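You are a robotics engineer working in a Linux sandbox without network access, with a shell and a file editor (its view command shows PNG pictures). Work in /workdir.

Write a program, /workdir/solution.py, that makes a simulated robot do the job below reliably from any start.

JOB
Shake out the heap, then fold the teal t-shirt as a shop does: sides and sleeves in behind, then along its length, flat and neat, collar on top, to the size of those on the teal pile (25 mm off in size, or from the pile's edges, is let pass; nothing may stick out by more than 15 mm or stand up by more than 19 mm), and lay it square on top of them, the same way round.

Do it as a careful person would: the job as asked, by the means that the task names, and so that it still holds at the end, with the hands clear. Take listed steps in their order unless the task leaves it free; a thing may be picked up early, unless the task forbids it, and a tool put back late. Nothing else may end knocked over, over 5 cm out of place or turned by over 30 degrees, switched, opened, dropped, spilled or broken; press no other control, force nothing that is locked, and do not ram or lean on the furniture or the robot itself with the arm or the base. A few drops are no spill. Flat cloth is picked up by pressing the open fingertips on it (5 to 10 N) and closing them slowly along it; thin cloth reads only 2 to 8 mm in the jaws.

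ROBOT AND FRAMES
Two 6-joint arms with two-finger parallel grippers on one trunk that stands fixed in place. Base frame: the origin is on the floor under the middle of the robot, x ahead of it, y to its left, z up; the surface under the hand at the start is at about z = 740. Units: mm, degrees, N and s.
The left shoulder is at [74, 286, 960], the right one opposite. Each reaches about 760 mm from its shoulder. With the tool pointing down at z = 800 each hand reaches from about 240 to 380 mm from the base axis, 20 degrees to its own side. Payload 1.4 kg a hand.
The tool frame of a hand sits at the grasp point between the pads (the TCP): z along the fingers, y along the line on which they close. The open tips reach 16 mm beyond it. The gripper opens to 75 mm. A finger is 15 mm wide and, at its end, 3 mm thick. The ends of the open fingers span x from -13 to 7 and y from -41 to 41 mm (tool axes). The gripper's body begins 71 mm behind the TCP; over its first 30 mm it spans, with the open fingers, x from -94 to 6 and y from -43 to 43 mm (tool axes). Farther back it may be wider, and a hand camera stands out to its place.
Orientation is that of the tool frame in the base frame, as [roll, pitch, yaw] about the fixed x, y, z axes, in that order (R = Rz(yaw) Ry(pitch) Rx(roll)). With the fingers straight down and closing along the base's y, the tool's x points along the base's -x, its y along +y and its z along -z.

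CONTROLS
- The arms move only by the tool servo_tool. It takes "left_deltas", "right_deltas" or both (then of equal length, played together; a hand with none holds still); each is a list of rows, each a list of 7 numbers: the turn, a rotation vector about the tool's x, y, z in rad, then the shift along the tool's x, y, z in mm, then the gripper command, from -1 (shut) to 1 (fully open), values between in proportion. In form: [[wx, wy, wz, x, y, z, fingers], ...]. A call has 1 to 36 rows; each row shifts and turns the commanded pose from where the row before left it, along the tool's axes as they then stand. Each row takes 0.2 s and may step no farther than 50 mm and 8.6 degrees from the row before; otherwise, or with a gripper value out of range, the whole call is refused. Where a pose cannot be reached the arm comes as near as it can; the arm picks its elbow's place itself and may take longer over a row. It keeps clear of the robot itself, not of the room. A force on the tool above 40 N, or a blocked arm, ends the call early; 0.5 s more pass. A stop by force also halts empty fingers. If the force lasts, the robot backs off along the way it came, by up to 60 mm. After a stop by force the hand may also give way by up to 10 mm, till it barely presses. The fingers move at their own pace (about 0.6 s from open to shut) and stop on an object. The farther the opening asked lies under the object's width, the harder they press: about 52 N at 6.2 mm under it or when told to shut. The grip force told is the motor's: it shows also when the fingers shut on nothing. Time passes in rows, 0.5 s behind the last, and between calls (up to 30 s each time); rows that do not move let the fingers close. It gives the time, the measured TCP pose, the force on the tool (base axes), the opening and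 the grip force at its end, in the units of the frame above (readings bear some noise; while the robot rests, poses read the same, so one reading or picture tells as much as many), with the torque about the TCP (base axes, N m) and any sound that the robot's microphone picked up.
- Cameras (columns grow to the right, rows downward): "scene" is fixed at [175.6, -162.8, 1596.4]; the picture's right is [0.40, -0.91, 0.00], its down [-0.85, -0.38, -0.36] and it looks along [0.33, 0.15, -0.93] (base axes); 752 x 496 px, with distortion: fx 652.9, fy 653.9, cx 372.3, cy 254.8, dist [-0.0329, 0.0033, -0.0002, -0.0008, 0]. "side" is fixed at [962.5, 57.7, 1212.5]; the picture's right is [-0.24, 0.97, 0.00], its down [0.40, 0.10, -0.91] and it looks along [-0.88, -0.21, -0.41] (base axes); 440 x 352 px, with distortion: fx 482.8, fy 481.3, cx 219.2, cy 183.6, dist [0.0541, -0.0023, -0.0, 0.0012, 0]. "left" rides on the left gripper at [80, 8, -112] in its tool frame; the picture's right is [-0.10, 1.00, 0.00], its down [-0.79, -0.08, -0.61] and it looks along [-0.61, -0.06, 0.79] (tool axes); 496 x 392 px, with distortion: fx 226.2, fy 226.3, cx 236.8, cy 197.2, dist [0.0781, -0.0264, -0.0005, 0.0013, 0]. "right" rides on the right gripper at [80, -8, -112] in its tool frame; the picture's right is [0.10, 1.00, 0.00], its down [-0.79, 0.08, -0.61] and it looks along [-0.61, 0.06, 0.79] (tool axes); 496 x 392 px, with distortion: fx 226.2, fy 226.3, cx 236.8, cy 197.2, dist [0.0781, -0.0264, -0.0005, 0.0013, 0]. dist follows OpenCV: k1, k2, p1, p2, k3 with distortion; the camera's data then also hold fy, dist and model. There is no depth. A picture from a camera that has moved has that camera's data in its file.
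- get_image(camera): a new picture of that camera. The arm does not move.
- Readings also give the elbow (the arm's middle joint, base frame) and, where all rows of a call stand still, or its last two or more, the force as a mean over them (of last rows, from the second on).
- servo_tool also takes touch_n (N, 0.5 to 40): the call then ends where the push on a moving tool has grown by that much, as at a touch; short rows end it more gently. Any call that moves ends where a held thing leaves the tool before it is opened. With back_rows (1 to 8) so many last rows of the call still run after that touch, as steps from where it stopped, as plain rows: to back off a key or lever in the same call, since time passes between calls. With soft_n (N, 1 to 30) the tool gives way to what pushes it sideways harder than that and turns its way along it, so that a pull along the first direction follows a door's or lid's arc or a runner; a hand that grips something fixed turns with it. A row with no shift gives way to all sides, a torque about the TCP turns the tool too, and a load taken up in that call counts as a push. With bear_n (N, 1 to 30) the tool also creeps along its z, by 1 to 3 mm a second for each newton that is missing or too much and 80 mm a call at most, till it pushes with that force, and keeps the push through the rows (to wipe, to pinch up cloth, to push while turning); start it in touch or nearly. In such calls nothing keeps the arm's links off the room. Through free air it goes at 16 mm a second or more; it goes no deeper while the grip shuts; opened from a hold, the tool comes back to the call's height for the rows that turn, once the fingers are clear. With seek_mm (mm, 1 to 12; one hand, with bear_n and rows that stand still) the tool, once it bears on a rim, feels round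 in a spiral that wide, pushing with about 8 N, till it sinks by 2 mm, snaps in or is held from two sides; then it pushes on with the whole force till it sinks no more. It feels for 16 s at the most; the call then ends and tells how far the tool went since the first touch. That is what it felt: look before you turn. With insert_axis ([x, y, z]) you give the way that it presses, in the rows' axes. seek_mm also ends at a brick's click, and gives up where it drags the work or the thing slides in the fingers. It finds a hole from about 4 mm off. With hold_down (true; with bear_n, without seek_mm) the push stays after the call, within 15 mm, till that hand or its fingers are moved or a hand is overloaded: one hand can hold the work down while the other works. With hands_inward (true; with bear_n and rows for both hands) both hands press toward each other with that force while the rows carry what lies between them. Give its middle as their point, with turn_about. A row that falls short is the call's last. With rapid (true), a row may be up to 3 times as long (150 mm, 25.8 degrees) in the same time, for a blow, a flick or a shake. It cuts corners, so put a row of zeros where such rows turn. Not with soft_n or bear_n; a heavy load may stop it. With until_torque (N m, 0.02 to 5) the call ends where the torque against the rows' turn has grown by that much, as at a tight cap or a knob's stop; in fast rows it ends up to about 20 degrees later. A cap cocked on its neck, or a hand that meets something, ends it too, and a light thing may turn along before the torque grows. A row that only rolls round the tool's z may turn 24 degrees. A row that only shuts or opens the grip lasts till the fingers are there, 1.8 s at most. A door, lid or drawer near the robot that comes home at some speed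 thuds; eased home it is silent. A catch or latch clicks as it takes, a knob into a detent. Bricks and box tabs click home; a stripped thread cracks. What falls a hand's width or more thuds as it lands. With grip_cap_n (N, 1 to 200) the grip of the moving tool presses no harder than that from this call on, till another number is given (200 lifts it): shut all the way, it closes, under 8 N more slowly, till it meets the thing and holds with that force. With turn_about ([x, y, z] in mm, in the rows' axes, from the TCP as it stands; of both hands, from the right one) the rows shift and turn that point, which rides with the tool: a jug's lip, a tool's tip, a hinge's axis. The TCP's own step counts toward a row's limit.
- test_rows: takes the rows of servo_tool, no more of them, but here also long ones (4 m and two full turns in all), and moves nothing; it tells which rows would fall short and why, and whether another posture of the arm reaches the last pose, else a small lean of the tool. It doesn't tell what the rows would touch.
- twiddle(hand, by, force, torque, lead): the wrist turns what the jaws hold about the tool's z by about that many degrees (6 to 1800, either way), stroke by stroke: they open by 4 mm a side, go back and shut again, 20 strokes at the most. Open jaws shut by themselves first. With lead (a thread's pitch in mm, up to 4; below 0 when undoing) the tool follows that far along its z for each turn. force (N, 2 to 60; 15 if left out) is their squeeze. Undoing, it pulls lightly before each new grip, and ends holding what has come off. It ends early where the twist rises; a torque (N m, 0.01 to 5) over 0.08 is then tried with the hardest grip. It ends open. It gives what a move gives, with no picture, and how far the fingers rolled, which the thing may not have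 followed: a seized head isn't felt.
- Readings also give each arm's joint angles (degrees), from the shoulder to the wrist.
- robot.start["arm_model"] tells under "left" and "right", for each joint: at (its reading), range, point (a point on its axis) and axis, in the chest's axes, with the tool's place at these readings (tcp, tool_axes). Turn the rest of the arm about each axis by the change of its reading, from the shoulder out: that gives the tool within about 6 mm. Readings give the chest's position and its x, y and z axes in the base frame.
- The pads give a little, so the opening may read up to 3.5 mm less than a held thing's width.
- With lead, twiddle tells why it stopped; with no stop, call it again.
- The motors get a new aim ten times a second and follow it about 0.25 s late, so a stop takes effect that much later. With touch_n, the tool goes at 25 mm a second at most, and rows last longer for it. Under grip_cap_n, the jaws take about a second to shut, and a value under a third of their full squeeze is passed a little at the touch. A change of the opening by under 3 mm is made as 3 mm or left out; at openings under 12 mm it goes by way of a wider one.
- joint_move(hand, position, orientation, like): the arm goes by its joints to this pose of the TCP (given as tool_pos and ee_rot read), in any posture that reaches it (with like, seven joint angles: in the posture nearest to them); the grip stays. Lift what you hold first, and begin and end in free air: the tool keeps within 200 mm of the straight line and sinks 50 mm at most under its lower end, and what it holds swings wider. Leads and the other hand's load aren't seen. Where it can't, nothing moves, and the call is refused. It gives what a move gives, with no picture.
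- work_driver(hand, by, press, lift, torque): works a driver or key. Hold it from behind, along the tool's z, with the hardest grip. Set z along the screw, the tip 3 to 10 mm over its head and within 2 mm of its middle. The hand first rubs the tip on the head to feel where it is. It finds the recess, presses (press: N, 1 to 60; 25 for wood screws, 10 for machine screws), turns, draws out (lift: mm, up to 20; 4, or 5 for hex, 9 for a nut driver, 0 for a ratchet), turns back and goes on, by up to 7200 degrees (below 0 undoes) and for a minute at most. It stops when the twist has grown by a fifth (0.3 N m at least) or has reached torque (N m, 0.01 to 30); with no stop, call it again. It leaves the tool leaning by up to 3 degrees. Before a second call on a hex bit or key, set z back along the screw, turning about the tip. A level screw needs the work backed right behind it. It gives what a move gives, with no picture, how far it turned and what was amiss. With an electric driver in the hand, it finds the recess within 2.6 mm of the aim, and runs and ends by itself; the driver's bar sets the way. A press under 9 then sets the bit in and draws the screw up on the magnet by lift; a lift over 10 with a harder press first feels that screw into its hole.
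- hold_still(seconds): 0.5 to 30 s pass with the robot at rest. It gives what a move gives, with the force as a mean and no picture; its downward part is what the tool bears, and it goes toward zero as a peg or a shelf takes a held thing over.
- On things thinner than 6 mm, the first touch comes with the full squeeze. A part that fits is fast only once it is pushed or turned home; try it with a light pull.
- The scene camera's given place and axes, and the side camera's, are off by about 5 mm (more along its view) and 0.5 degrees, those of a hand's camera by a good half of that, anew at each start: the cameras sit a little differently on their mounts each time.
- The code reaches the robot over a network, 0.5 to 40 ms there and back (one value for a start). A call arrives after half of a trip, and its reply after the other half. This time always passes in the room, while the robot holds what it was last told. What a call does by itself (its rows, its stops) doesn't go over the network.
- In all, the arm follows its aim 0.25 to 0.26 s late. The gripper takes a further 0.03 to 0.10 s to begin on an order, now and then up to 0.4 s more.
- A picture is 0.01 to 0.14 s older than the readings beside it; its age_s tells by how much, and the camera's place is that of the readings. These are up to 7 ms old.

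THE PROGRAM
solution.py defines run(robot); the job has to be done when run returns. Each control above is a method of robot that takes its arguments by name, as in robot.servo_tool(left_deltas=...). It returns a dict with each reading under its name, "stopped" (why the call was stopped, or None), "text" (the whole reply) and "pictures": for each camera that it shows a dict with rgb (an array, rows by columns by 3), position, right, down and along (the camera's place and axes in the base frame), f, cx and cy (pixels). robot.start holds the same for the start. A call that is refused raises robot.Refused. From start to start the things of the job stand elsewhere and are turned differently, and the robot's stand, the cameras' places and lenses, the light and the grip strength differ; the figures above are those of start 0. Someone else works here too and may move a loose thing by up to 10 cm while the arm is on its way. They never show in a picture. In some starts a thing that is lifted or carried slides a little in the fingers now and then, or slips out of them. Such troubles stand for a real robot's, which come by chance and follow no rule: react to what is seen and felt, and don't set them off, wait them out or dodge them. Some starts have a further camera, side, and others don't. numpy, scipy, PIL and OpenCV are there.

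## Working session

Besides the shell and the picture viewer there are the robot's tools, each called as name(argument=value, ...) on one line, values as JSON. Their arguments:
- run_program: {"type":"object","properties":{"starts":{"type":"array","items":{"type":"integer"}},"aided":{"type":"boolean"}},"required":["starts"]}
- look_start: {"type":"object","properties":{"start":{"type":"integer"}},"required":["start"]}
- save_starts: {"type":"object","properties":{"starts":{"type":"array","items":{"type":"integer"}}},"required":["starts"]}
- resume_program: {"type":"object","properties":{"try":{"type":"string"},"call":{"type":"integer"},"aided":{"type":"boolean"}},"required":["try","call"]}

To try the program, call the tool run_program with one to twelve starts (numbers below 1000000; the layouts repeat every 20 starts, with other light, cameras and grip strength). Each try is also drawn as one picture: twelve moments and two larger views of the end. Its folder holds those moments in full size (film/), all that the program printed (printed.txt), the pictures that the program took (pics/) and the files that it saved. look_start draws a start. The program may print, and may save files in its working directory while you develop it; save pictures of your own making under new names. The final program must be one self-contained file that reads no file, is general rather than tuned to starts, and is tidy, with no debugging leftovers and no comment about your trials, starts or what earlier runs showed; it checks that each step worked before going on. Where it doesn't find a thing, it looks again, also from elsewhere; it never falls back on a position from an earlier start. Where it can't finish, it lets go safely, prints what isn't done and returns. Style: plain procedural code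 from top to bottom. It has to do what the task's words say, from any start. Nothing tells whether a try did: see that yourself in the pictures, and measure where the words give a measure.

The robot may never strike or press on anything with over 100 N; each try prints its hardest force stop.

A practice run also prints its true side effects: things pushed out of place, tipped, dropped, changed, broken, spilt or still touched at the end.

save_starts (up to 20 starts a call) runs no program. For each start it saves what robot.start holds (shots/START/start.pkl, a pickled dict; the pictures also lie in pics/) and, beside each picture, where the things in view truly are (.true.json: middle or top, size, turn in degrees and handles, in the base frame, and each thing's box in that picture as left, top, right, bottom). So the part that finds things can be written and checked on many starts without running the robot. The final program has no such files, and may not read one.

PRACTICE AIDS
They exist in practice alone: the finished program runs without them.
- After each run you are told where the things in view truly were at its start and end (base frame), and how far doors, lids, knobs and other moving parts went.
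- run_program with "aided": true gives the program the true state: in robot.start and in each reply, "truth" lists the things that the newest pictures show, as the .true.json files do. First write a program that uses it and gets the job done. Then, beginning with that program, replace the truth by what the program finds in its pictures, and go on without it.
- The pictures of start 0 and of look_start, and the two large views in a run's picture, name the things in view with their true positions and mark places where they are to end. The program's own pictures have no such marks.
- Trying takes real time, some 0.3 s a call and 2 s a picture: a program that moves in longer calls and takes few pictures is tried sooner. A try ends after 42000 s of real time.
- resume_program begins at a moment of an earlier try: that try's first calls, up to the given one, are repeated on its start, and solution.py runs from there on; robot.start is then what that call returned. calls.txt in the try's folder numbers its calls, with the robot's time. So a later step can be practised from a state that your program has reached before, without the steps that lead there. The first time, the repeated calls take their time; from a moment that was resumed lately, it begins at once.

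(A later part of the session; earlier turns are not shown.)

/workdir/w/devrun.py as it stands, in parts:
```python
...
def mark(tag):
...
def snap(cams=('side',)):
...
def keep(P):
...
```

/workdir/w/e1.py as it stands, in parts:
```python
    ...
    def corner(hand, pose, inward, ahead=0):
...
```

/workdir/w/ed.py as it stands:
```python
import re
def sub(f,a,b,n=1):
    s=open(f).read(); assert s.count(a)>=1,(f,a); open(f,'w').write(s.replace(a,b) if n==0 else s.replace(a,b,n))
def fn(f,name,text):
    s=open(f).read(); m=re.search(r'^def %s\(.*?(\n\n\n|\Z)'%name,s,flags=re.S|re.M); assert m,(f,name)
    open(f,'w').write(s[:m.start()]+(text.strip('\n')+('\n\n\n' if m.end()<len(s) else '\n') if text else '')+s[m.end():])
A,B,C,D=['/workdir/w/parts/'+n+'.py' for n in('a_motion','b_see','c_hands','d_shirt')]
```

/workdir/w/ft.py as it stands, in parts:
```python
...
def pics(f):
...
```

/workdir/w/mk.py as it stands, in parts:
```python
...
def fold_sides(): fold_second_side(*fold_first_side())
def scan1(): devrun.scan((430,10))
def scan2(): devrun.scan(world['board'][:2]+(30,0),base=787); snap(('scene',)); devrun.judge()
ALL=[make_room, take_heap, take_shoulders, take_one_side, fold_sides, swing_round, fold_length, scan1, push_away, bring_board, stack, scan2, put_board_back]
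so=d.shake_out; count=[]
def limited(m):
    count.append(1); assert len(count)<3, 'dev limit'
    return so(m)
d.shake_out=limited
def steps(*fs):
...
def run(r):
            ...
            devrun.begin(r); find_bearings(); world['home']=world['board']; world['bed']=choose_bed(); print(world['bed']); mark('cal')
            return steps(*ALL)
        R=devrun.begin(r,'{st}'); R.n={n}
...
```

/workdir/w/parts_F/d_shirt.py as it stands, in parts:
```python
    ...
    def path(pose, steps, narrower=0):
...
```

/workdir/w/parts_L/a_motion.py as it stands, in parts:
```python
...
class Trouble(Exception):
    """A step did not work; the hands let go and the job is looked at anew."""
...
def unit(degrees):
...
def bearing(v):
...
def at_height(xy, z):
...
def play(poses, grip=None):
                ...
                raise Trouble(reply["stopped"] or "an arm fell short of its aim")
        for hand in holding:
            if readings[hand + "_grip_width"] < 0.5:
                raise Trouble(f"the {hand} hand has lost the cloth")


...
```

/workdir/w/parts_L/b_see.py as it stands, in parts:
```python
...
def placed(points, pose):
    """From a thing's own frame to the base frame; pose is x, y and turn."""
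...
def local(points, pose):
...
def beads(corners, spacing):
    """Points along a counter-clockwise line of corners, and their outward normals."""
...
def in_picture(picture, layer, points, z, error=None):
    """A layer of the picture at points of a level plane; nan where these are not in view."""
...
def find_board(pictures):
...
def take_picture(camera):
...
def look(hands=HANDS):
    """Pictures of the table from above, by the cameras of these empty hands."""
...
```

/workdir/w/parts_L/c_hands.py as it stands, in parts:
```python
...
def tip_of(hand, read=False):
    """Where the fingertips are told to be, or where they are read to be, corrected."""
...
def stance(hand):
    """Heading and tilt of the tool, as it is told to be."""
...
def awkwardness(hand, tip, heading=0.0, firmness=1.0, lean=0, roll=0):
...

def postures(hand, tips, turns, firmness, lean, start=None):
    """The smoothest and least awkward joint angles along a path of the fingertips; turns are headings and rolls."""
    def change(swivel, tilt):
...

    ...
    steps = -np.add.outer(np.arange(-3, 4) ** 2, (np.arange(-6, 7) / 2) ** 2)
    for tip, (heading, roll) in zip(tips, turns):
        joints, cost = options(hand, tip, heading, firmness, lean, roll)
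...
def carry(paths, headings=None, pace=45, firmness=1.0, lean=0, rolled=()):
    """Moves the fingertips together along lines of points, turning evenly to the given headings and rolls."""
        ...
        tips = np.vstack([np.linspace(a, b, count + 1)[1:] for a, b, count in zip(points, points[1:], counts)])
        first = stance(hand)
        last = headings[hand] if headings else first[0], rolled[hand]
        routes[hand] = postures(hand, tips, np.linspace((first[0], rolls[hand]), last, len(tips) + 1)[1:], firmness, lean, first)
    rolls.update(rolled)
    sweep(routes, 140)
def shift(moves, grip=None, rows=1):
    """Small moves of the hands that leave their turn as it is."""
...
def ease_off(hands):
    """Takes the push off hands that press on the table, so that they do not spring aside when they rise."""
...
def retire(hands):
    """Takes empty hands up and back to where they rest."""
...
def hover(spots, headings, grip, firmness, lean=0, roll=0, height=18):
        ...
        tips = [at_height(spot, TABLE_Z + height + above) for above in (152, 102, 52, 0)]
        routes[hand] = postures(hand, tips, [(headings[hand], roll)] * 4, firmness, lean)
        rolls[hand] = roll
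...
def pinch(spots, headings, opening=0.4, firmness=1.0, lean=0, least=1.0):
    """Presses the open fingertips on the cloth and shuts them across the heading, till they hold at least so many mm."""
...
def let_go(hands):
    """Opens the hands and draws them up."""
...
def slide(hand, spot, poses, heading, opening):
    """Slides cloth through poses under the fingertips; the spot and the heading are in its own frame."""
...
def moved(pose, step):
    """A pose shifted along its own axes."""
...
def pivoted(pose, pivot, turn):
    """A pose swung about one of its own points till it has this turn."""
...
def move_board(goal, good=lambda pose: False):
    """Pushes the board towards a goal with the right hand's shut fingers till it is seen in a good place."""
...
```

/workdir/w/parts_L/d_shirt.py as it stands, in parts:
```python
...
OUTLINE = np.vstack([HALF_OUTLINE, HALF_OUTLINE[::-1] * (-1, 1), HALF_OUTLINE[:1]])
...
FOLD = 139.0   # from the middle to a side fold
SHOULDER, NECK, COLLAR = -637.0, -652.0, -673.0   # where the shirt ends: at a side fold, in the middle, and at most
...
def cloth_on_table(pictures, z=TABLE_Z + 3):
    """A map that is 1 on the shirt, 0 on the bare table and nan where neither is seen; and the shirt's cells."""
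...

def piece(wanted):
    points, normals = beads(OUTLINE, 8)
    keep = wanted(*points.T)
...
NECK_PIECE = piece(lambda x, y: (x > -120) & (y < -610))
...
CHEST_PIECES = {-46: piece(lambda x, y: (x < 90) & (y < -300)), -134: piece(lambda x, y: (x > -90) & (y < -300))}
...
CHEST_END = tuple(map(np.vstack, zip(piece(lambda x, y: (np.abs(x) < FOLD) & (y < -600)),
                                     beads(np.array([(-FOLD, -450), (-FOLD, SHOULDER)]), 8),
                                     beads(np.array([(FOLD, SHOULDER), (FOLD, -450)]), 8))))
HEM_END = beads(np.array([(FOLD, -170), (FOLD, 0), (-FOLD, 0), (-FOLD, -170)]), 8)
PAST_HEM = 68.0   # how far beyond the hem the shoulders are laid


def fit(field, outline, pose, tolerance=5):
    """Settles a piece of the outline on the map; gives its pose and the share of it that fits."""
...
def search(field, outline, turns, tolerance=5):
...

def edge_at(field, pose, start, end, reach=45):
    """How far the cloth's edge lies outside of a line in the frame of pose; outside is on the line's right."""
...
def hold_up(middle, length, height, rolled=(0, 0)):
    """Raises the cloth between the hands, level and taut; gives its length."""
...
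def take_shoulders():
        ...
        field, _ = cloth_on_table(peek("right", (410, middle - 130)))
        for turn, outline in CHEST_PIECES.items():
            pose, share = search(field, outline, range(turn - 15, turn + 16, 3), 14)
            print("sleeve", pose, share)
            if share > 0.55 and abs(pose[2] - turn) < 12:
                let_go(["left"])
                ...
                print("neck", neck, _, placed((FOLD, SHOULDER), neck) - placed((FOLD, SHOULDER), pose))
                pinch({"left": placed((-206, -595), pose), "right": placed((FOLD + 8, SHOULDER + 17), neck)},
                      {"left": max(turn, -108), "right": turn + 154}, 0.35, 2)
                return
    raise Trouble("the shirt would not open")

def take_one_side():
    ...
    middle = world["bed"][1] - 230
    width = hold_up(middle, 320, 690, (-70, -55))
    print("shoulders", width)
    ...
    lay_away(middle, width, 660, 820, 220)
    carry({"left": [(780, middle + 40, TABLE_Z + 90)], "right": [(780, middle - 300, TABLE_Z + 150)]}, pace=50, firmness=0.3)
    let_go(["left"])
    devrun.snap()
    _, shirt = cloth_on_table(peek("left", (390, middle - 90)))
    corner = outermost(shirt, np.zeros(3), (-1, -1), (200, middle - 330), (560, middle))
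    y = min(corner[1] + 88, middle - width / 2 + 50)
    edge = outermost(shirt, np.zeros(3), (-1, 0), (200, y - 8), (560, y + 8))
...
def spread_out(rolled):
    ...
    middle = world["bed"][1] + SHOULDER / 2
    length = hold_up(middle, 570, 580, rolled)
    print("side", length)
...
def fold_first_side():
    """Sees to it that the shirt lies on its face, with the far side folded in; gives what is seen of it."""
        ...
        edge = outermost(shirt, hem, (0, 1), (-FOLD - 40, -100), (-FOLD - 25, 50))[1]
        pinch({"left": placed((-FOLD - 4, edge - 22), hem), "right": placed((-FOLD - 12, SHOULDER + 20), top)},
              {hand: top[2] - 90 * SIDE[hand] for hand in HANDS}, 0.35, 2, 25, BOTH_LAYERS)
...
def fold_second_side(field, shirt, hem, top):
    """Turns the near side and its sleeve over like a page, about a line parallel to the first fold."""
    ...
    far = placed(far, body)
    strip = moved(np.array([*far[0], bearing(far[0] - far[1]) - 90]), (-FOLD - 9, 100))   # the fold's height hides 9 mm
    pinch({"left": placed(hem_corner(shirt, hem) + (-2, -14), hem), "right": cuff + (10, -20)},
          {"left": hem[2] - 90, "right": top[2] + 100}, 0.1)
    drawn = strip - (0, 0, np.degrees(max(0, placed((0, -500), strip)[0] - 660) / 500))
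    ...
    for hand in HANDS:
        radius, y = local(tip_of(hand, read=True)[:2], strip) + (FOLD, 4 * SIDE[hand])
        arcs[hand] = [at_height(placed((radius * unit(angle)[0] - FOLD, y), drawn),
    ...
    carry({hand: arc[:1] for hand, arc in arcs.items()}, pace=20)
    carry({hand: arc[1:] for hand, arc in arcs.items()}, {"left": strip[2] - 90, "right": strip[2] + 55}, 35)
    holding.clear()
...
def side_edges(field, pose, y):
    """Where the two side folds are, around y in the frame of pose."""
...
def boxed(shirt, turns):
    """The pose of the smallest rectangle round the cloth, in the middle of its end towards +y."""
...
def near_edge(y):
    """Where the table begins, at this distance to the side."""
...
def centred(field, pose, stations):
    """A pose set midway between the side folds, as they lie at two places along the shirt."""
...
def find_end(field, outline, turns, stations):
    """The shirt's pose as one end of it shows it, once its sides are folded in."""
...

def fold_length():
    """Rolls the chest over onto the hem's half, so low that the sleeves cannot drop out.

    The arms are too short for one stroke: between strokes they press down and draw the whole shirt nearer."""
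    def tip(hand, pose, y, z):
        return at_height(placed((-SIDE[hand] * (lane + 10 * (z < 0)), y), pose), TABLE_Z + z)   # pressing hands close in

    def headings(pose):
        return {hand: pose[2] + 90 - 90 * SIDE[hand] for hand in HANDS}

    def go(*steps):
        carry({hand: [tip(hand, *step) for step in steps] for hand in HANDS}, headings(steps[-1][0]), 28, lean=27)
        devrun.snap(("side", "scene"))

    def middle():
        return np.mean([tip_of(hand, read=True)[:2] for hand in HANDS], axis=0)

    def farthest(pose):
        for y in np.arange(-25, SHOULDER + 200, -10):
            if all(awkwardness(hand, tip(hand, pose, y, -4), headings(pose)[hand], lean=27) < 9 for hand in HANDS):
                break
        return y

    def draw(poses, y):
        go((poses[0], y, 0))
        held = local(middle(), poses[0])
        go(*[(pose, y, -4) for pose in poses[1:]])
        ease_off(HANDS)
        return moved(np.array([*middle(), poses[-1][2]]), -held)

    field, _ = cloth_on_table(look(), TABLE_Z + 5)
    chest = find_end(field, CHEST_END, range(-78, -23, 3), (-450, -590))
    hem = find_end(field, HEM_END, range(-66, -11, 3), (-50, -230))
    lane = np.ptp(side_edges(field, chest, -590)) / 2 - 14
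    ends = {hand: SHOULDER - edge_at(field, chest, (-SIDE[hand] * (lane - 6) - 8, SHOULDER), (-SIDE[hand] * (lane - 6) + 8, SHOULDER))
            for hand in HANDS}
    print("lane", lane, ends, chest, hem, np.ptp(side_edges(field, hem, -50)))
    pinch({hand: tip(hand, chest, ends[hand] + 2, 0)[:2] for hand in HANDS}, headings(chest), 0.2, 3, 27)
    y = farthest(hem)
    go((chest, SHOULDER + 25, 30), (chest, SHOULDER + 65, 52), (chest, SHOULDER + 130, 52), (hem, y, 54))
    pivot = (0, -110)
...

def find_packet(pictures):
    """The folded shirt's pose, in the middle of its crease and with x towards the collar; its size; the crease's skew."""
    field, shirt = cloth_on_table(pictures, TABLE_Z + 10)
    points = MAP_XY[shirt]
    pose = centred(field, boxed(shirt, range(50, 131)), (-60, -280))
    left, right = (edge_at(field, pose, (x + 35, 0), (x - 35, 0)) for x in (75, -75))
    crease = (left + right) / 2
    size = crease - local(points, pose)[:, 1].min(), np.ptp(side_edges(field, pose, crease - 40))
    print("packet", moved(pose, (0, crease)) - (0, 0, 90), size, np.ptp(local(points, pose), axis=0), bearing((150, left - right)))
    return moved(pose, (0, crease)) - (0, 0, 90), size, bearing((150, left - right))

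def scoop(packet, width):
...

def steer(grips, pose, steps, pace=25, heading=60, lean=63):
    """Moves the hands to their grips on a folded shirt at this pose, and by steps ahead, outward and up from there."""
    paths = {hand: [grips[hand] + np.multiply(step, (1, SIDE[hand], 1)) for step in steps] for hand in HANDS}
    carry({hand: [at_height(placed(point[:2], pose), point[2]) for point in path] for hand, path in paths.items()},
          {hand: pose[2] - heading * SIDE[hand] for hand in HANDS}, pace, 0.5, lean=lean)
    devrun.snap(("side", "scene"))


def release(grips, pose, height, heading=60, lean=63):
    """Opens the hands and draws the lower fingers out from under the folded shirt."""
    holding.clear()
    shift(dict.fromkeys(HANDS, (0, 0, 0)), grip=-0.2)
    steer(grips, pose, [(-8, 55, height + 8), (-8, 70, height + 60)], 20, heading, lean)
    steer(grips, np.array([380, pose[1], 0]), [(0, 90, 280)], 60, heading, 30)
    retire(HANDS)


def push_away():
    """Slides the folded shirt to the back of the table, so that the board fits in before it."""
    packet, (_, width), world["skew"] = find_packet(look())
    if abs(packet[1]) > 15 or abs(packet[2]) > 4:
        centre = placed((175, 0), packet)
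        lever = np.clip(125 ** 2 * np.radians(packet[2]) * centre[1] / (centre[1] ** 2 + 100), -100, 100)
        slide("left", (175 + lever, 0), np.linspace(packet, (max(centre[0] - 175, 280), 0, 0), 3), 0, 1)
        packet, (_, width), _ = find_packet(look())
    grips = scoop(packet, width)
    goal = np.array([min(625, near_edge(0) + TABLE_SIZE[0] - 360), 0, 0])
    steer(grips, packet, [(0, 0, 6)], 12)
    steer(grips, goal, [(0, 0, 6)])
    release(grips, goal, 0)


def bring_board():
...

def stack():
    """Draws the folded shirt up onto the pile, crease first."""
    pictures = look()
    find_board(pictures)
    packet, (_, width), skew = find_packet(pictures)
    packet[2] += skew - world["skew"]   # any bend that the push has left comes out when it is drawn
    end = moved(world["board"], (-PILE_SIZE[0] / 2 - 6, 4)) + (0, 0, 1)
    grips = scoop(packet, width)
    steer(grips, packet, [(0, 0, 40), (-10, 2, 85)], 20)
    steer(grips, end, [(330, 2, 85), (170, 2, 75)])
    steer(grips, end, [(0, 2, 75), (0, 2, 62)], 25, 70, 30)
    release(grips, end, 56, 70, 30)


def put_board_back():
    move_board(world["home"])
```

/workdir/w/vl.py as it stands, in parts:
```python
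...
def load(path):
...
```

```bash
cd /workdir; python3 - <<'E'
import sys; sys.path.insert(0,'w')
from ed import *
sub(C,'''def postures(hand, tips, turns, firmness, lean, start=None):
    """The smoothest and least awkward joint angles along a path of the fingertips; turns are headings and rolls."""''','''def postures(hand, tips, turns, firmness, start=None):
    """The smoothest and least awkward joint angles along a path of the fingertips; a turn is heading, lean and roll."""''')
sub(C,'for tip, (heading, roll) in zip(tips, turns):','for tip, (heading, lean, roll) in zip(tips, turns):')
sub(C,'''        first = stance(hand)
        last = headings[hand] if headings else first[0], rolled[hand]
        routes[hand] = postures(hand, tips, np.linspace((first[0], rolls[hand]), last, len(tips) + 1)[1:], firmness, lean, first)
''','''        heading, tilt = stance(hand)
        turns = np.linspace((heading, tilt if lean else 0, rolls[hand]),
                            (headings[hand] if headings else heading, lean, rolled[hand]), len(tips) + 1)
        routes[hand] = postures(hand, tips, turns[1:], firmness, (heading, tilt))
''')
sub(C,'postures(hand, tips, [(headings[hand], roll)] * 4, firmness, lean)','postures(hand, tips, [(headings[hand], lean, roll)] * 4, firmness)')
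sub(D,'if share > 0.55 and abs(pose[2] - turn) < 12:','if share > 0.45 and abs(pose[2] - turn) < 12:')
sub(D,'placed((FOLD + 8, SHOULDER + 17), neck)','placed((170, -609), neck)')
sub(D,'width = hold_up(middle, 320, 690, (-70, -55))','width = hold_up(middle, 365, 690, (-70, -55))')
sub(D,'''(780, middle - 300, TABLE_Z + 150)]}, pace=50, firmness=0.3)
    let_go(["left"])
''','''(780, min(middle - 300, -330), TABLE_Z + 150)]}, pace=50, firmness=0.3)
    let_go(["left"])
    retire(["left"])
''')
sub(D,'min(corner[1] + 88, middle - width / 2 + 50)','min(corner[1] + 98, middle - width / 2 + 95)')
sub(D,'hold_up(middle, 570, 580, rolled)','hold_up(middle, 565, 580, rolled)')
sub(D,'placed((-FOLD - 4, edge - 22), hem), "right": placed((-FOLD - 12, SHOULDER + 20), top)','placed((-FOLD + 4, edge - 22), hem), "right": placed((-FOLD - 10, SHOULDER + 20), top)')
sub(D,'(-FOLD - 9, 100))   # the fold\'s height hides 9 mm','(-FOLD - 22, 100))   # folds and pinches take up 22 mm')
sub(D,'"right": top[2] + 100}, 0.1)','"right": top[2] + 102}, 0.1)')
sub(D,'+ (FOLD, 4 * SIDE[hand])','+ (FOLD, 2 * SIDE[hand])')
sub(D,'''{"left": strip[2] - 90, "right": strip[2] + 55}, 35)''','''{"left": strip[2], "right": strip[2] - 15}, 35, 3, rolled=(-90, -90))''')
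sub(D,'''HEM_END = beads(np.array([(FOLD, -170), (FOLD, 0), (-FOLD, 0), (-FOLD, -170)]), 8)
PAST_HEM = 68.0   # how far beyond the hem the shoulders are laid
''','''HEM_END = beads(np.array([(FOLD, -170), (FOLD - 5, 0), (5 - FOLD, 0), (-FOLD, -170)]), 8)
PAST_HEM = 68.0   # how far beyond the hem the shoulders are laid
# Side by side the hands lean inward; the farther they reach, the more they tip ahead: heading inward, lean and roll.
UPRIGHT, TIPPED, STRETCHED = (90, 27, 0), (42, 43, -57), (29, 70, -80)
''')
sub(D,'''def edge_at(''','''def traced(shirt, pose, wanted):
    """A piece of the outline that the shirt has now, in the frame of pose."""
    rim = max(cv2.findContours(shirt.astype(np.uint8), cv2.RETR_EXTERNAL, cv2.CHAIN_APPROX_NONE)[0], key=len)
    rim = ndimage.gaussian_filter1d(MAP_ORIGIN + CELL * rim[:, 0, ::-1], 2, axis=0, mode="wrap")
    return piece(wanted, local(rim[::3], pose))


def follow(field, outline, pose):
    """Finds a traced outline again, near the pose where it should be now."""
    seen, share = search(field, outline, pose[2] + np.arange(-15, 16, 3), 8)
    print("follow", pose, seen, share)
    return seen if share > 0.35 and np.linalg.norm(seen - pose) < 120 else pose


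def edge_at(''')
sub(D,'''def piece(wanted):
    points, normals = beads(OUTLINE, 8)''','''def piece(wanted, outline=OUTLINE):
    points, normals = beads(outline, 8)''')
fn(D,'fold_length','''
def fold_length():
    """Rolls the chest over onto the hem's half, so low that the sleeves cannot drop out.

    The arms are too short for one stroke: half way they press down and draw the whole shirt round and nearer."""
    def tip(hand, pose, y, z):
        return at_height(placed((lanes[hand], y), pose), TABLE_Z + z)

    def headings(style, pose):
        return {hand: pose[2] + 90 - style[0] * SIDE[hand] for hand in HANDS}

    def go(style, *steps):
        carry({hand: [tip(hand, *step) for step in steps] for hand in HANDS}, headings(style, steps[-1][0]), 28,
              lean=style[1], rolled=style[2:] * 2)
        devrun.snap(("side", "scene"))

    def middle():
        return np.mean([tip_of(hand, read=True)[:2] for hand in HANDS], axis=0)

    def farthest(style, last, z):
        for y in np.arange(last, SHOULDER + 200, -5):
            if all(awkwardness(hand, tip(hand, hem, y, z), headings(style, hem)[hand], 1, *style[1:]) < 5 for hand in HANDS):
                break
        return y

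    def draw(poses, y):
        go(TIPPED, (hem, y, -4))
        held = local(middle(), hem)
        go(UPRIGHT, *[(pose, y, -5) for pose in poses])
        ease_off(HANDS)
        picture = take_picture("scene")
        devrun.keep([picture])
        seen = follow(in_picture(picture, "cloth", MAP_XY, TABLE_Z + 10), outline, moved(np.r_[middle(), -90], -held))
        return np.r_[seen[:2], bearing(seen[:2] - middle()) - bearing(-held)]

    field, shirt = cloth_on_table(look(), TABLE_Z + 9)
    chest = find_end(field, CHEST_END, range(-78, -23, 3), (-450, -590))
    hem = find_end(field, HEM_END, range(-66, -11, 3), (-50, -300))
    outline = traced(shirt, hem, lambda x, y: y > -170)
    lane = np.ptp(side_edges(field, chest, -590)) / 2 - 25
    lanes = {hand: -SIDE[hand] * lane for hand in HANDS}
    ends = {hand: SHOULDER - edge_at(field, chest, (x - 8, SHOULDER), (x + 8, SHOULDER)) for hand, x in lanes.items()}
    print("lane", lane, ends, chest, hem, np.ptp(side_edges(field, hem, -50)))
    pinch({hand: tip(hand, chest, ends[hand] + 9, 0)[:2] for hand in HANDS}, headings(UPRIGHT, chest), 0.2, 3, UPRIGHT[1])
    lanes = {hand: local(tip_of(hand, read=True)[:2], chest)[0] - 2 * SIDE[hand] for hand in HANDS}
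    y = farthest(TIPPED, -320, -4)
    go(UPRIGHT, (chest, SHOULDER + 35, 30), (chest, SHOULDER + 75, 52))
    go(TIPPED, (chest, SHOULDER + 140, 52), (hem, y, 54))
    pivot = (0, -110)
    spare = placed(pivot, hem)[0] - pivot[1] + (SHOULDER + y) / 2 - max(near_edge(50) - 45, 185)
    drawn = moved(hem, (0, spare / unit(hem[2])[1]))
    hem = draw([pivoted(drawn, pivot, turn) for turn in np.linspace(hem[2], -94, 7)], y)
    end = farthest(STRETCHED, PAST_HEM, 25)
    print("stroke", lanes, y, drawn, hem, end)
    go(TIPPED, (hem, local(middle(), hem)[1] + 10, 48), (hem, -170, 62))
    go(STRETCHED, (hem, -110, 72), (hem, end - 30, 120))
    go(STRETCHED, (hem, end - 10, 70), (hem, end, 25))
    let_go(HANDS)
    retire(HANDS)
''')
fn(D,'find_packet','''
def find_packet(pictures):
    """The folded shirt's pose, in the middle of its crease and with x towards the collar; its width there; its outline."""
    field, shirt = cloth_on_table(pictures, TABLE_Z + 12)
    pose = centred(field, boxed(shirt, range(50, 131)), (-60, -280))
    pose = moved(pose, (0, edge_at(field, pose, (100, 0), (-100, 0))))
    packet, size = pose - (0, 0, 90), np.ptp(local(MAP_XY[shirt], pose), axis=0)[::-1]
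    print("packet", packet, size, [np.ptp(side_edges(field, pose, y)) for y in (-40, -160, -240, -310)])
    return packet, np.ptp(side_edges(field, pose, -40)), traced(shirt, packet, lambda x, y: x > 30)
''')
fn(D,'steer','''
def steer(grips, pose, steps, pace=25, heading=60, lean=63):
    """Moves the hands to their grips on a folded shirt at this pose, and by steps ahead, outward and up from there."""
    paths = {hand: [grip + np.multiply(step, (1, SIDE[hand], 1)) for step in steps] for hand, grip in grips.items()}
    carry({hand: [at_height(placed(point[:2], pose), point[2]) for point in path] for hand, path in paths.items()},
          {hand: pose[2] - heading * SIDE[hand] for hand in grips}, pace, 0.5, lean=lean)
    devrun.snap(("side", "scene"))
''')
fn(D,'release','''
def release(grips, pose, height, heading=60, lean=63):
    """Draws the lower fingers out from under the folded shirt, each while the other hand keeps it in place."""
    def draw_out(hand):
        holding.discard(hand)
        shift({hand: (0, 0, 0)}, grip=-0.2)
        steer({hand: grips[hand]}, pose, [(-8, 55, height + 8), (-8, 70, height + 60)], 25, heading, lean)

    draw_out("right")
    shift({"right": (0, 0, 0)}, grip=-1)
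    steer({"right": grips["right"]}, pose, [(5, -15, height + 55), (5, -15, height - 2)], 30, heading, min(lean, 45))
    draw_out("left")
    steer({"right": grips["right"]}, pose, [(5, -15, height + 60)], 30, heading, min(lean, 45))
    steer(grips, np.array([380, pose[1], 0]), [(0, 90, 280)], 60, heading, 30)
    retire(HANDS)
''')
fn(D,'push_away','''
def push_away():
    """Slides the folded shirt to the back of the table, so that the board fits in before it."""
    packet, width, _ = find_packet(look())
    if abs(packet[1]) > 55 or abs(packet[2]) > 7:
        centre = placed((120, 0), packet)
        lever = np.clip(125 ** 2 * np.radians(packet[2]) * centre[1] / (centre[1] ** 2 + 100), -100, 60)
        slide("left" if centre[1] > 0 else "right", (160 + lever, 0), np.linspace(packet, (packet[0], 0, 0), 3), 0, 1)
        packet, width, _ = find_packet(look())
    grips = scoop(packet, width)
    goal = moved(packet, (min(625, near_edge(0) + TABLE_SIZE[0] - 360) - packet[0], 0))
    steer(grips, packet, [(0, 0, 6)], 12)
    steer(grips, goal, [(0, 0, 6)])
    release(grips, goal, 0)
''')
fn(D,'bring_board','')
fn(D,'stack','''
def stack():
    """Brings the board before the folded shirt and draws the shirt up onto the pile, crease first."""
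    pictures = look()
    find_board(pictures)
    packet, width, outline = find_packet(pictures)
    move_board(moved(packet * (1, 1, 0), (-BOARD_SIZE[0] / 2 - 20, -3)))
    pictures = look()
    find_board(pictures)
    packet = follow(cloth_on_table(pictures, TABLE_Z + 12)[0], outline, packet)
    end = moved(world["board"], (-PILE_SIZE[0] / 2 - 6, 3)) + (0, 0, 1)
    grips = scoop(packet, width)
    steer(grips, packet, [(0, 0, 40), (-10, 2, 85)], 20)
    steer(grips, end, [(330, 2, 85), (170, 2, 75)])
    steer(grips, end, [(0, 2, 75), (0, 2, 62)], 25, 70, 30)
    release(grips, end, 52, 70, 30)
''')
sub('w/mk.py','push_away, bring_board, stack','push_away, stack')
E
cat > /tmp/t6.py <<'E'
import glob,re,c_hands
d.devrun.keep=lambda *a:0; V=1
d.devrun.snap=lambda *a:V and print('   ',*[(tip_of(h),np.array(stance(h))) for h in HANDS])
W0,E0=pickle.load(open('runs/077_start130/look_123.pkl','rb'))[1:3]
def setw(f): W,E=pickle.load(open(f'runs/{f}.pkl','rb'))[1:3]; world.update(W); errors.update(E); holding.clear(); d.look=lambda *a:pics(f)
setw('077_start130/look_123'); ca=d.carry
def car(*a,**k): ca(*a,**k); d.devrun.snap()
d.carry=car
fold_second_side(*fold_first_side()); d.carry=ca
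setw('077_start130/look_154'); d.take_picture=lambda c:pics('077_start130/look_175')[0]; fo=d.follow
d.follow=lambda f,o,p:(fo(f,o,p),p+(15,15,0))[1]
fold_length(); d.follow=fo
setw('077_start130/look_226'); push_away()
setw('077_start130/look_257'); d.move_board=lambda g:(print(g),setw('077_start130/look_300')); stack()
E
python3 w/ft.py 077_start130/st/116 "$(cat /tmp/t6.py)" | sed 's/array//g'
```

```text
inspect [670.4 280.7   0.4] 1.0 [641.6 276.3   5.2] 0.8888888888888888
print 0.0
fold [(162.0, -100), (131.0, -500)] slack [-13.5 -10.4] [670.4 280.7   2.6]
strip [679.  293.2  -1.8] [679.  293.2  -2.2]
    (([433. , 268.1, 748. ]), ([-89.6,  -0. ])) (([ 351. , -227.9,  748. ]), ([107.2,   0. ]))
    (([644.6, 260.1, 760. ]), ([-1.8, 15. ])) (([ 688.7, -240.7,  760. ]), ([-16.8,  36. ]))
    (([689.6, 260.1, 940. ]), ([-1.8, 33. ])) (([ 713.7, -240.7,  940. ]), ([-11.8,  48. ]))
end [789.2 278.5 -43. ] 0.7647058823529411
end [761.9 270.8 -33.6] 0.75
lane 117.75 {'left': -646.5, 'right': -642.5} [823.8 242.7 -48.3] [769.2 263.4 -40.4] 258.5
    (([318.3, -34.5, 792. ]), ([-48.3,  24. ])) (([ 480.8, -217.2,  792. ]), ([116.7,  18. ]))
    (([463.6, 103.3, 794. ]), ([ 2.6, 39. ])) (([649.8, -55.1, 794. ]), ([76.6, 45. ]))
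    (([463.6, 103.3, 736. ]), ([ 7.6, 39. ])) (([649.8, -55.1, 736. ]), ([76.6, 45. ]))
    (([353. , 153.3, 735. ]), ([-94.,  30.])) (([336. , -90.6, 735. ]), ([81., 30.]))
follow [664.5  24.6 -90. ] [769.3 127.  -89.3] 1.0
stroke {'left': -128.9561259983651, 'right': 115.55039078071681} -320.0 [624.8  93.8 -40.4] [679.5  39.6 -87.4] 68.0
    (([503.8, 160.7, 802. ]), ([-44.4,  39. ])) (([514.9, -83.6, 802. ]), ([49.6, 39. ]))
    (([711.5, 170.2, 860. ]), ([-26.4,  66. ])) (([722.7, -74.1, 860. ]), ([31.6, 66. ]))
    (([741.5, 171.6, 765. ]), ([-26.4,  66. ])) (([752.7, -72.7, 765. ]), ([31.6, 66. ]))
packet [334.1  12.2  -0.9] [368.3 311.2] [282.0, 294.0, 310.0, 266.5]
    (([373.1, 136.6, 741. ]), ([-60.9,  63. ])) (([ 369.1, -113.4,  741. ]), ([59.1, 63. ]))
    (([375.7, 108.5, 741. ]), ([-60.9,  63. ])) (([372.5, -85.4, 741. ]), ([59.1, 63. ]))
grips {'left': ([ 34., 111., 724.]), 'right': ([  34., -111.,  724.])}
    (([369.9, 122.6, 730. ]), ([-60.9,  63. ])) (([366.3, -99.3, 730. ]), ([59.1, 63. ]))
    (([660.8, 117.9, 730. ]), ([-60.9,  63. ])) (([ 657.1, -104.1,  730. ]), ([59.1, 63. ]))
    (([660.8, 117.9, 730. ]), ([-60.9,  63. ])) (([ 648. , -173.9,  784. ]), ([59.1, 63. ]))
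    (([660.8, 117.9, 730. ]), ([-60.9,  63. ])) (([662.4, -89.2, 722. ]), ([54.1, 51. ]))
    (([653.9, 188. , 784. ]), ([-60.9,  63. ])) (([662.4, -89.2, 722. ]), ([54.1, 51. ]))
    (([653.9, 188. , 784. ]), ([-60.9,  63. ])) (([662.4, -89.2, 784. ]), ([54.1, 48. ]))
    (([ 414. ,  208.5, 1004. ]), ([-60.,  39.])) (([ 414. , -193.5, 1004. ]), ([60., 33.]))
packet [599.5  35.3  -5.4] [365.4 312.6] [273.0, 294.5, 310.0, 264.5]
[383.5  32.3  -0. ]
follow [599.5  35.3  -5.4] [600.   36.9  -5.8] 0.967479674796748
    (([649. , 153.1, 741. ]), ([-65.8,  63. ])) (([624.6, -86.7, 741. ]), ([54.2, 57. ]))
    (([649.1, 124.9, 741. ]), ([-65.8,  63. ])) (([630.5, -59.2, 741. ]), ([54.2, 57. ]))
grips {'left': ([ 34. , 106.5, 724. ]), 'right': ([  34. , -106.5,  724. ])}
    (([634.8, 142.4, 809. ]), ([-65.8,  63. ])) (([612.9, -73.5, 809. ]), ([54.2, 60. ]))
    (([406.7, 143.6, 799. ]), ([-60.7,  63. ])) (([404. , -73.4, 799. ]), ([59.3, 60. ]))
    (([236.7, 145.7, 786. ]), ([-80.7,  27. ])) (([234. , -71.3, 786. ]), ([69.3, 30. ]))
    (([236.7, 145.7, 786. ]), ([-80.7,  27. ])) (([ 225.2, -139.2,  836. ]), ([74.3, 27. ]))
    (([236.7, 145.7, 786. ]), ([-80.7,  27. ])) (([239.2, -54.4, 774. ]), ([69.3, 24. ]))
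    (([229.5, 213.8, 836. ]), ([-75.7,  27. ])) (([239.2, -54.4, 774. ]), ([69.3, 24. ]))
    (([229.5, 213.8, 836. ]), ([-75.7,  27. ])) (([239.2, -54.4, 836. ]), ([69.3, 27. ]))
    (([ 414. ,  234.1, 1004. ]), ([-70.,  27.])) (([ 414. , -158.9, 1004. ]), ([70., 27.]))
```

```bash
cd /workdir; python3 - <<'E'
import sys; sys.path.insert(0,'w')
from ed import *
sub(D,'max(near_edge(50) - 45, 185)','max(near_edge(0) - 30, 190)')
sub(A,'import re\n','import re\nfrom contextlib import suppress\n')
sub(A,'''        for hand in holding:
            if readings[hand + "_grip_width"] < 0.5:
                raise''','''        for hand in sorted(holding):
            if readings[hand + "_grip_width"] < 0.5:
                holding.discard(hand)
                raise''')
open(D,'a').write('''

# ---------------------------------------------------------------- the job

def clear_hands():
    """Lowers what is held onto the table, lets go of it, and takes the hands clear."""
    with suppress(Trouble, robot.Refused):
        if any(tip_of(hand)[2] > TABLE_Z + 140 for hand in holding):
            carry({hand: [(470, -50 + 160 * SIDE[hand] * (len(holding) - 1), TABLE_Z + 110)] for hand in holding},
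                  dict.fromkeys(holding, 0), 60, 0.1, rolled=(0, 0))
    for hand in HANDS:
        with suppress(Trouble, robot.Refused):
            let_go([hand])
    with suppress(Trouble, robot.Refused):
        retire(HANDS)


def attempt(*steps):
    """Takes the steps in turn; tells whether all of them worked."""
    for step in steps:
        try:
            step()
            devrun.mark(step.__name__)
        except (Trouble, robot.Refused) as trouble:
            print(f"{step.__name__}: {trouble}")
            clear_hands()
            return False
    return True
''')
s=open('w/mk.py').read()
s=s.replace('''so=d.shake_out; count=[]
def limited(m):
    count.append(1); assert len(count)<3, 'dev limit'
''','''import time; T0=time.time(); so=d.shake_out
def limited(m):
    assert time.time()-T0<{sys.argv[4] if len(sys.argv)>4 else 42}*60, 'dev limit'
''').replace("            return steps(*ALL)","""            while not attempt(*ALL) and time.time()-T0<40*60: pass
            return""").replace("def scan1():","def late(): assert time.time()-T0<52*60, 'dev limit'\ndef scan1():").replace("fold_sides, swing_round","fold_sides, late, swing_round").replace("fold_length, scan1,","fold_length,")
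open('w/mk.py','w').write(s)
E
cat > /tmp/t7.py <<'E'
d.devrun.keep=lambda *a:0; d.devrun.snap=lambda *a:0
for f in '077_start130/look_257','077_start124/look_076':
  W,E=pickle.load(open(f'runs/{f}.pkl','rb'))[1:3]; world.update(W); errors.update(E)
  for x in (385,409):
    for y in (-70,0,70):
      for t in (-6,6):
        holding.clear(); d.look=lambda:0; d.find_board=lambda p:0; d.move_board=lambda g:0; d.cloth_on_table=lambda *a:(0,0); d.follow=lambda a,b,p:p
        d.find_packet=lambda p:(np.array([625.,y,t]),280,0); world['board']=np.array([x,y,t*1.])
        try: stack()
        except Trouble as e: print(x,y,t,e); clear_hands()
holding.update(HANDS); hold_up(0,600,550); clear_hands()
E
python3 w/ft.py 077_start130/st/116 "$(cat /tmp/t7.py)" | grep -v grips; python3 w/ft.py 069_start46/st/94 "$(cat /tmp/t4.py)" | grep -v "^   *(\|^lay\|^pinch\|^diag"
```

```text
===== 073_start81/look_162
sleeve [936.4 226.7 -37.8] 0.33663366336633666
sleeve [ 929.8 -296.8 -128. ] 0.8811881188118812
neck [ 939.7 -281.9 -126.7] 0.8695652173913043 [3.9 2. ]
shoulders 399.9999999999999
corner [ 380. -170.] [380. -72.] -139.99999999999994
side 599.9999999999998
===== 073_start81/look_207
sleeve [907.2 170.7 -47.2] 0.8712871287128713
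neck [905.3 170.5 -46.8] 0.9565217391304348 [ 1.8 -2.8]
shoulders 400.0000000000003
corner [ 380. -170.] [380. -72.] -140.00000000000014
side 600.0000000000001
===== 066_start40/look_076
sleeve [975.3 138.5 -43.4] 0.9801980198019802
neck [951.2 144.1 -42. ] 0.8260869565217391 [-10.7  -2.4]
shoulders 400.00000000000034
corner [ 380. -225.] [ 380. -127.] -195.00000000000017
side 600.0000000000007
===== 074_start97/look_076
sleeve [947.2 203.5 -45.6] 0.9801980198019802
neck [945.2 192.9 -46.6] 0.8260869565217391 [-11.7  -4.1]
shoulders 400.0000000000015
corner [ 380. -170.] [380. -72.] -140.00000000000074
side 600.0000000000011
===== 076_start115/look_077
sleeve [921.7 277.2 -43.1] 0.8415841584158416
neck [917.3 264.1 -43.9] 0.8260869565217391 [-12.   -8.5]
===== 076_start102/look_075
sleeve [900.3 192.4 -45.3] 0.9207920792079208
neck [911.  177.4 -46.8] 0.9565217391304348 [-3.8 -5.3]
===== 072_start92/look_087
sleeve [1010.6  267.1  -51.1] 0.9801980198019802
neck [992.7 283.  -49. ] 0.8260869565217391 [0.9 1.4]
shoulders 400.00000000000244
corner [ 380. -170.] [380. -72.] -140.00000000000122
side 600.0000000000014
```

```bash
cd /workdir; python3 - <<'E'
import sys; sys.path.insert(0,'w')
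from ed import *
s=open(D).read(); a=s.index('        for turn, outline in CHEST_PIECES.items():'); b=s.index('    raise Trouble("the shirt would not open")')
s=s[:a]+'''        pose, share, turn = max(((*search(field, outline, range(turn - 15, turn + 16, 3), 14), turn)
                                 for turn, outline in CHEST_PIECES.items()), key=lambda found: found[1])
        print("sleeve", pose, share)
        if share > 0.45 and abs(pose[2] - turn) < 12:
            let_go(["left"])
            retire(HANDS)
            neck, _ = fit(field, NECK_PIECE, pose)
            print("neck", neck, _, placed((FOLD, SHOULDER), neck) - placed((FOLD, SHOULDER), pose))
            pinch({"left": placed((-206, -595), pose), "right": placed((170, -609), neck)},
                  {"left": max(turn, -108), "right": turn + 154}, 0.35, 2)
            return
'''+s[b:]
open(D,'w').write(s)
E
python3 w/ft.py 069_start46/st/94 "$(cat /tmp/t4.py)" | grep "^sleeve\|Err\|CLASH"; python3 w/mk.py 075_start86 84 'pass'; cp -r w/parts w/parts_M
```

```text
sleeve [ 929.8 -296.8 -128. ] 0.8811881188118812
sleeve [907.2 170.7 -47.2] 0.8712871287128713
sleeve [975.3 138.5 -43.4] 0.9801980198019802
sleeve [947.2 203.5 -45.6] 0.9801980198019802
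sleeve [921.7 277.2 -43.1] 0.8415841584158416
sleeve [900.3 192.4 -45.3] 0.9207920792079208
sleeve [1010.6  267.1  -51.1] 0.9801980198019802
```

run_program(starts=[144,133], aided=true)

```text
start 144: the program ran to its end; ended at 476 s after 323 calls; force stops 0; side effects: shirt board was pushed out of place; picture: runs/079_start144/film.png
truly, at the start (base frame, mm): teal t-shirt middle [514.0, -155.0, 784.0], its own corners (two of the hem, then the upper outer ends) [[525.0, -61.0, 744.0], [530.0, -169.0, 742.0], [407.0, -51.0, 752.0], [586.0, -99.0, 741.0]], the middle of its top edge [461.0, -256.0, 745.0], 12% lying open; smoked cupboard door middle [33.0, 481.0, 1228.0], turned to 0.0 degrees (shut 0.0, open 110.0)
truly, at the end (base frame, mm): teal t-shirt middle [688.0, -86.0, 748.0], its own corners (two of the hem, then the upper outer ends) [[569.0, 274.0, 759.0], [745.0, 264.0, 745.0], [644.0, -263.0, 745.0], [667.0, -233.0, 777.0]], the middle of its top edge [672.0, -383.0, 742.0], 54% lying open; smoked cupboard door middle [33.0, 481.0, 1228.0], turned to 0.0 degrees (shut 0.0, open 110.0)
truly, parts that move: smoked cupboard door turns from 0 (shut) to 110 (open) degrees: 0 at the start, 0 to 0 on the way, 0 at the end

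start 133: the program ran to its end; ended at 332 s after 246 calls; force stops 0; side effects: shirt board was pushed out of place; shop shirt is still touched; picture: runs/079_start133/film.png
truly, at the start (base frame, mm): teal t-shirt middle [526.0, 46.0, 784.0], its own corners (two of the hem, then the upper outer ends) [[502.0, 137.0, 744.0], [546.0, 39.0, 742.0], [388.0, 103.0, 752.0], [573.0, 125.0, 741.0]], the middle of its top edge [514.0, -67.0, 745.0], 12% lying open; folded teal t-shirt middle [569.0, -344.0, 777.0], turned -72.0 degrees; folded teal t-shirt middle [576.0, -347.0, 758.0], turned -75.0 degrees; shirt board middle [578.0, -345.0, 744.0], turned -73.0 degrees
truly, at the end (base frame, mm): teal t-shirt middle [401.0, 36.0, 766.0], its own corners (two of the hem, then the upper outer ends) [[583.0, 52.0, 742.0], [467.0, 103.0, 761.0], [452.0, -91.0, 768.0], [464.0, 133.0, 771.0]], the middle of its top edge [434.0, -147.0, 741.0], 21% lying open; folded teal t-shirt middle [535.0, -579.0, 777.0], turned -86.0 degrees; shirt board middle [543.0, -582.0, 744.0], turned -88.0 degrees; folded teal t-shirt middle [541.0, -584.0, 758.0], turned -89.0 degrees
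truly, parts that move: smoked cupboard door turns from 0 (shut) to 110 (open) degrees: 0 at the start, 0 to 0 on the way, 0 at the end
```

```bash
cd /workdir; for s in 144 133; do echo == $s; grep -v "^#\|^    T\|^LOOK\|^PEEK\|^lay\|^    board\|^CAL\|^ *-\?[0-9. ,-]*\]" runs/079_start$s/log.txt | cut -c1-200; ls runs/079_start$s/look* | sed 's/.*look_//;s/.pkl//' | tr '\n' ' '; done
```

```text
== 144
[445. 240.   0.]
MARK cal 22 12:30:53
room [ 308.9 -656.1    0. ] 573.8959677331803
board [ 343.8 -599.    -5.1] goal [ 308.9 -656.1    0. ]
MARK make_room 34 12:31:24
MARK take_heap 46 12:32:17
diagonal 771.3473267156371
sleeve [871.8 123.7 -43.8] 0.6435643564356436
neck [874.9 120.5 -44. ] 0.8478260869565217 [ 1.1 -1.9]
MARK take_shoulders 84 12:41:44
shoulders 410.2588362093701
corner [ 393.2 -214.3] [ 386.7 -117.5] -195.12941810468504
side 560.8909299304602
MARK take_one_side 114 12:50:00
inspect [703.1 276.8  -2.7] 0.576271186440678 [685.2 271.   -1.2] 0.9333333333333333
print 0.0
fold [(148.0, -100), (149.0, -500)] slack [-15.6  -3. ] [703.1 276.8  -2.8]
strip [689.8 277.1  -2.6] [689.8 277.1  -3.4]
MARK fold_sides 131 12:52:21
MARK late 131 12:52:21
widths [273.5, 283.0, 291.0]
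swing [822.4 226.  -51.1]
MARK swing_round 146 12:53:51
end [806.6 266.6 -44.3] 0.6823529411764706
end [746.6 225.8 -42.9] 0.4473684210526316
fold_length: the sides are not folded in neatly
room [ 308.9 -656.1    0. ] 573.8959677331803
MARK make_room 158 12:54:10
MARK take_heap 171 12:54:56
diagonal 756.19788667617
sleeve [979.5 156.9 -24. ] 0.594059405940594
diagonal 760.9469432168895
sleeve [ 936.7 -347.9 -135.8] 0.9306930693069307
neck [ 950.3 -331.  -135.1] 0.8260869565217391 [ 9.3 10.3]
MARK take_shoulders 254 13:16:30
shoulders 365.62260205731326
corner [ 363.2 -161.8] [369.1 -78. ] -172.81130102865663
side 596.3252990470428
MARK take_one_side 284 13:23:57
inspect [716.3 249.1  -6.3] 0.6101694915254238 [676.4 287.1  -2.3] 0.8888888888888888
print 0.30250783699059564
side 603.5531904816089
inspect [715.2 251.3  -7.5] 0.7288135593220338 [714.3 270.4  -3.4] 0.8444444444444444
print 0.0
fold [(117.0, -100), (155.0, -500)] slack [-30.6 -10.6] [715.2 251.3  -3.6]
strip [661.6 239.    1.8] [661.6 239.   -0.2]
MARK fold_sides 323 13:30:19
Traceback (most recent call last):
  File "solution.py", line 22, in run
    while not attempt(*ALL) and time.time()-T0<40*60: pass
              ~~~~~~~^^^^^^
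  File "/workdir/w/parts/d_shirt.py", line 565, in attempt
    step()
    ~~~~^^
  File "solution.py", line 6, in late
    def late(): assert time.time()-T0<52*60, 'dev limit'
                       ^^^^^^^^^^^^^^^^^^^^
AssertionError: dev limit
009 034 041 054 076 100 121 138 153 165 179 200 212 225 246 269 291 313 == 133
[445. 290.   0.]
MARK cal 22 12:30:54
room [ 530.3 -609.     0. ] 664.9461692409864
board [ 575.5 -345.1   16.6] goal [ 530.3 -609.     0. ]
MARK make_room 34 12:31:31
MARK take_heap 46 12:32:34
take_shoulders: the fingers did not pick up the cloth
   !! right hand out of reach, approached as far as the arm can: row 9 (row 9: the arm would meet the other arm; short by 52.0 mm and 0.0 degrees)
   !! the left forearm leant on something, up to 5 N
   !! left hand out of reach, approached as far as the arm can: row 1 (row 1: the arm would meet the other arm; short by 34.0 mm and 0.0 degrees)
   !! left hand out of reach, approached as far as the arm can: row 1 (row 1: the arm would meet the other arm; short by 61.0 mm and 2.0 degrees)
   !! left hand out of reach, approached as far as the arm can: row 2 (row 2: the arm would meet the other arm; short by 72.0 mm and 7.0 degrees)
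room [ 530.3 -609.     0. ] 664.9461692409864
MARK make_room 78 12:39:34
MARK take_heap 90 12:40:23
diagonal 771.8263290199568
sleeve [907.8 254.3 -46. ] 0.6831683168316832
neck [914.1 245.8 -47. ] 0.9347826086956522 [-3.2 -2.1]
MARK take_shoulders 129 12:49:34
shoulders 406.94829162938805
   !! left hand out of reach, approached as far as the arm can: row 4 (row 4: the arm would meet the robot's body; short by 9.0 mm and 1.0 degrees)
   !! left hand out of reach, approached as far as the arm can: row 1 (row 1: the arm would meet the robot's body; short by 10.0 mm and 1.0 degrees)
corner [ 350.1 -136.2] [349.6 -49.6] -143.47414581469403
take_one_side: the fingers did not pick up the cloth
   !! right hand out of reach, approached as far as the arm can: row 6 (row 6: the arm would meet the other arm; short by 61.0 mm and 9.0 degrees)
   !! left hand out of reach, approached as far as the arm can: row 1 (row 1: the arm would meet the other arm; short by 35.0 mm and 0.0 degrees)
room [ 530.3 -609.     0. ] 664.9461692409864
MARK make_room 169 12:58:04
MARK take_heap 181 12:58:53
diagonal 739.6484327316867
sleeve [1190.4  377.8  -57.8] 0.43564356435643564
Traceback (most recent call last):
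  File "solution.py", line 22, in run
    while not attempt(*ALL) and time.time()-T0<40*60: pass
              ~~~~~~~^^^^^^
  File "/workdir/w/parts/d_shirt.py", line 565, in attempt
    step()
    ~~~~^^
  File "/workdir/w/parts/d_shirt.py", line 222, in take_shoulders
    length = shake_out(middle)
  File "solution.py", line 12, in limited
    assert time.time()-T0<42*60, 'dev limit'
           ^^^^^^^^^^^^^^^^^^^^
AssertionError: dev limit
009 034 041 054 085 098 121 146 176 193 206 229 241 
```

```bash
cd /workdir; python3 w/lk.py -s1 -b150,950,-560,440 5 '79_144:76,100,121,138,153,212,246,269,291,313' '79_133:54,121,146,229,241'; grep "^#\|  T \|!!" runs/079_start133/log.txt | awk '/^#55 /,/^#72 /' | cut -c1-190;  grep "^#\|  T \|!!" runs/079_start133/log.txt | awk '/^#141 /,/^#170 /' | cut -c1-190
```

```text
#55 18r 75.7s 7R  |l 336,-232,825 e2,0,13 F-3,3,2 w52.8
    T [[396, -216, 742], [453, -312, 774], [435, -444, 1238], [335, -227, 749]] neck [493, -446, 881] open 0.12 top 1246.0
#56 9r 76.6s 2  |l 340,-235,776 e6,-3,15 F-4,5,4 w52.8
    T [[400, -221, 742], [455, -313, 774], [435, -444, 1238], [337, -230, 747]] neck [495, -446, 881] open 0.12 top 1246.0
#57 11r 77.7s 3  |l 339,-233,782 e14,-13,62 F0,5,14 w53.1
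    T [[400, -220, 742], [455, -313, 774], [434, -443, 1238], [336, -228, 747]] neck [495, -446, 881] open 0.12 top 1246.0
#58 6r 78.4s 1  |l 339,-234,780 e12,-9,52 F-3,5,11 w53.1
#59 10r 79.5s 1  |l 338,-234,780 e11,-10,51 F-4,4,9 w0.0
#60 10r 80.7s 1  |l 355,-245,787 e28,-20,58 F2,-1,8 w59.2
#61 10r 81.8s 3  |l 339,-231,780 e12,-6,12 F2,-3,-1 w59.5
    T [[400, -218, 742], [455, -313, 773], [435, -444, 1238], [345, -226, 751]] neck [495, -446, 881] open 0.12 top 1246.0
#62 11r 83.0s 3  |l 338,-228,781 e19,-13,61 F5,1,12 w59.5
    T [[400, -218, 742], [455, -313, 773], [434, -443, 1238], [344, -226, 752]] neck [495, -446, 881] open 0.12 top 1246.0
#63 8r 83.9s 1  |l 339,-230,779 e15,-4,38 F5,1,9 w59.8
#64 10r 85.0s 1  |l 338,-231,779 e13,-4,38 F-1,3,7 w0.0
#65 11r 86.1s 1  |l 351,-240,785 e27,-14,44 F1,-1,7 w66.9
#66 12r 87.3s 3  |l 335,-230,780 e10,-4,12 F6,-4,0 w67.2
    T [[400, -218, 742], [455, -313, 773], [435, -444, 1238], [343, -226, 751]] neck [495, -446, 881] open 0.12 top 1246.0
#67 11r 88.4s 3  |l 337,-230,781 e18,-12,61 F4,3,14 w67.5
    T [[400, -218, 742], [455, -313, 773], [434, -443, 1238], [344, -226, 751]] neck [495, -446, 881] open 0.12 top 1246.0
#68 7r 89.1s 1  |l 337,-232,778 e13,-4,38 F-4,8,9 w67.5
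#69 11r 90.2s 1  |l 335,-234,778 e11,-5,38 F1,3,11 w0.0
#70 12r 91.3s 1  |l 346,-242,784 e22,-14,44 F5,-0,8 w67.2
#71 11r 92.4s 3  |l 335,-231,779 e11,-3,12 F4,-2,2 w67.5
    T [[400, -218, 742], [455, -313, 773], [435, -444, 1238], [341, -226, 751]] neck [495, -446, 881] open 0.12 top 1246.0
#72 31r 94.8s 10R  |r 462,-134,943 e2,-86,82 F-0,-2,4 w3.5
```

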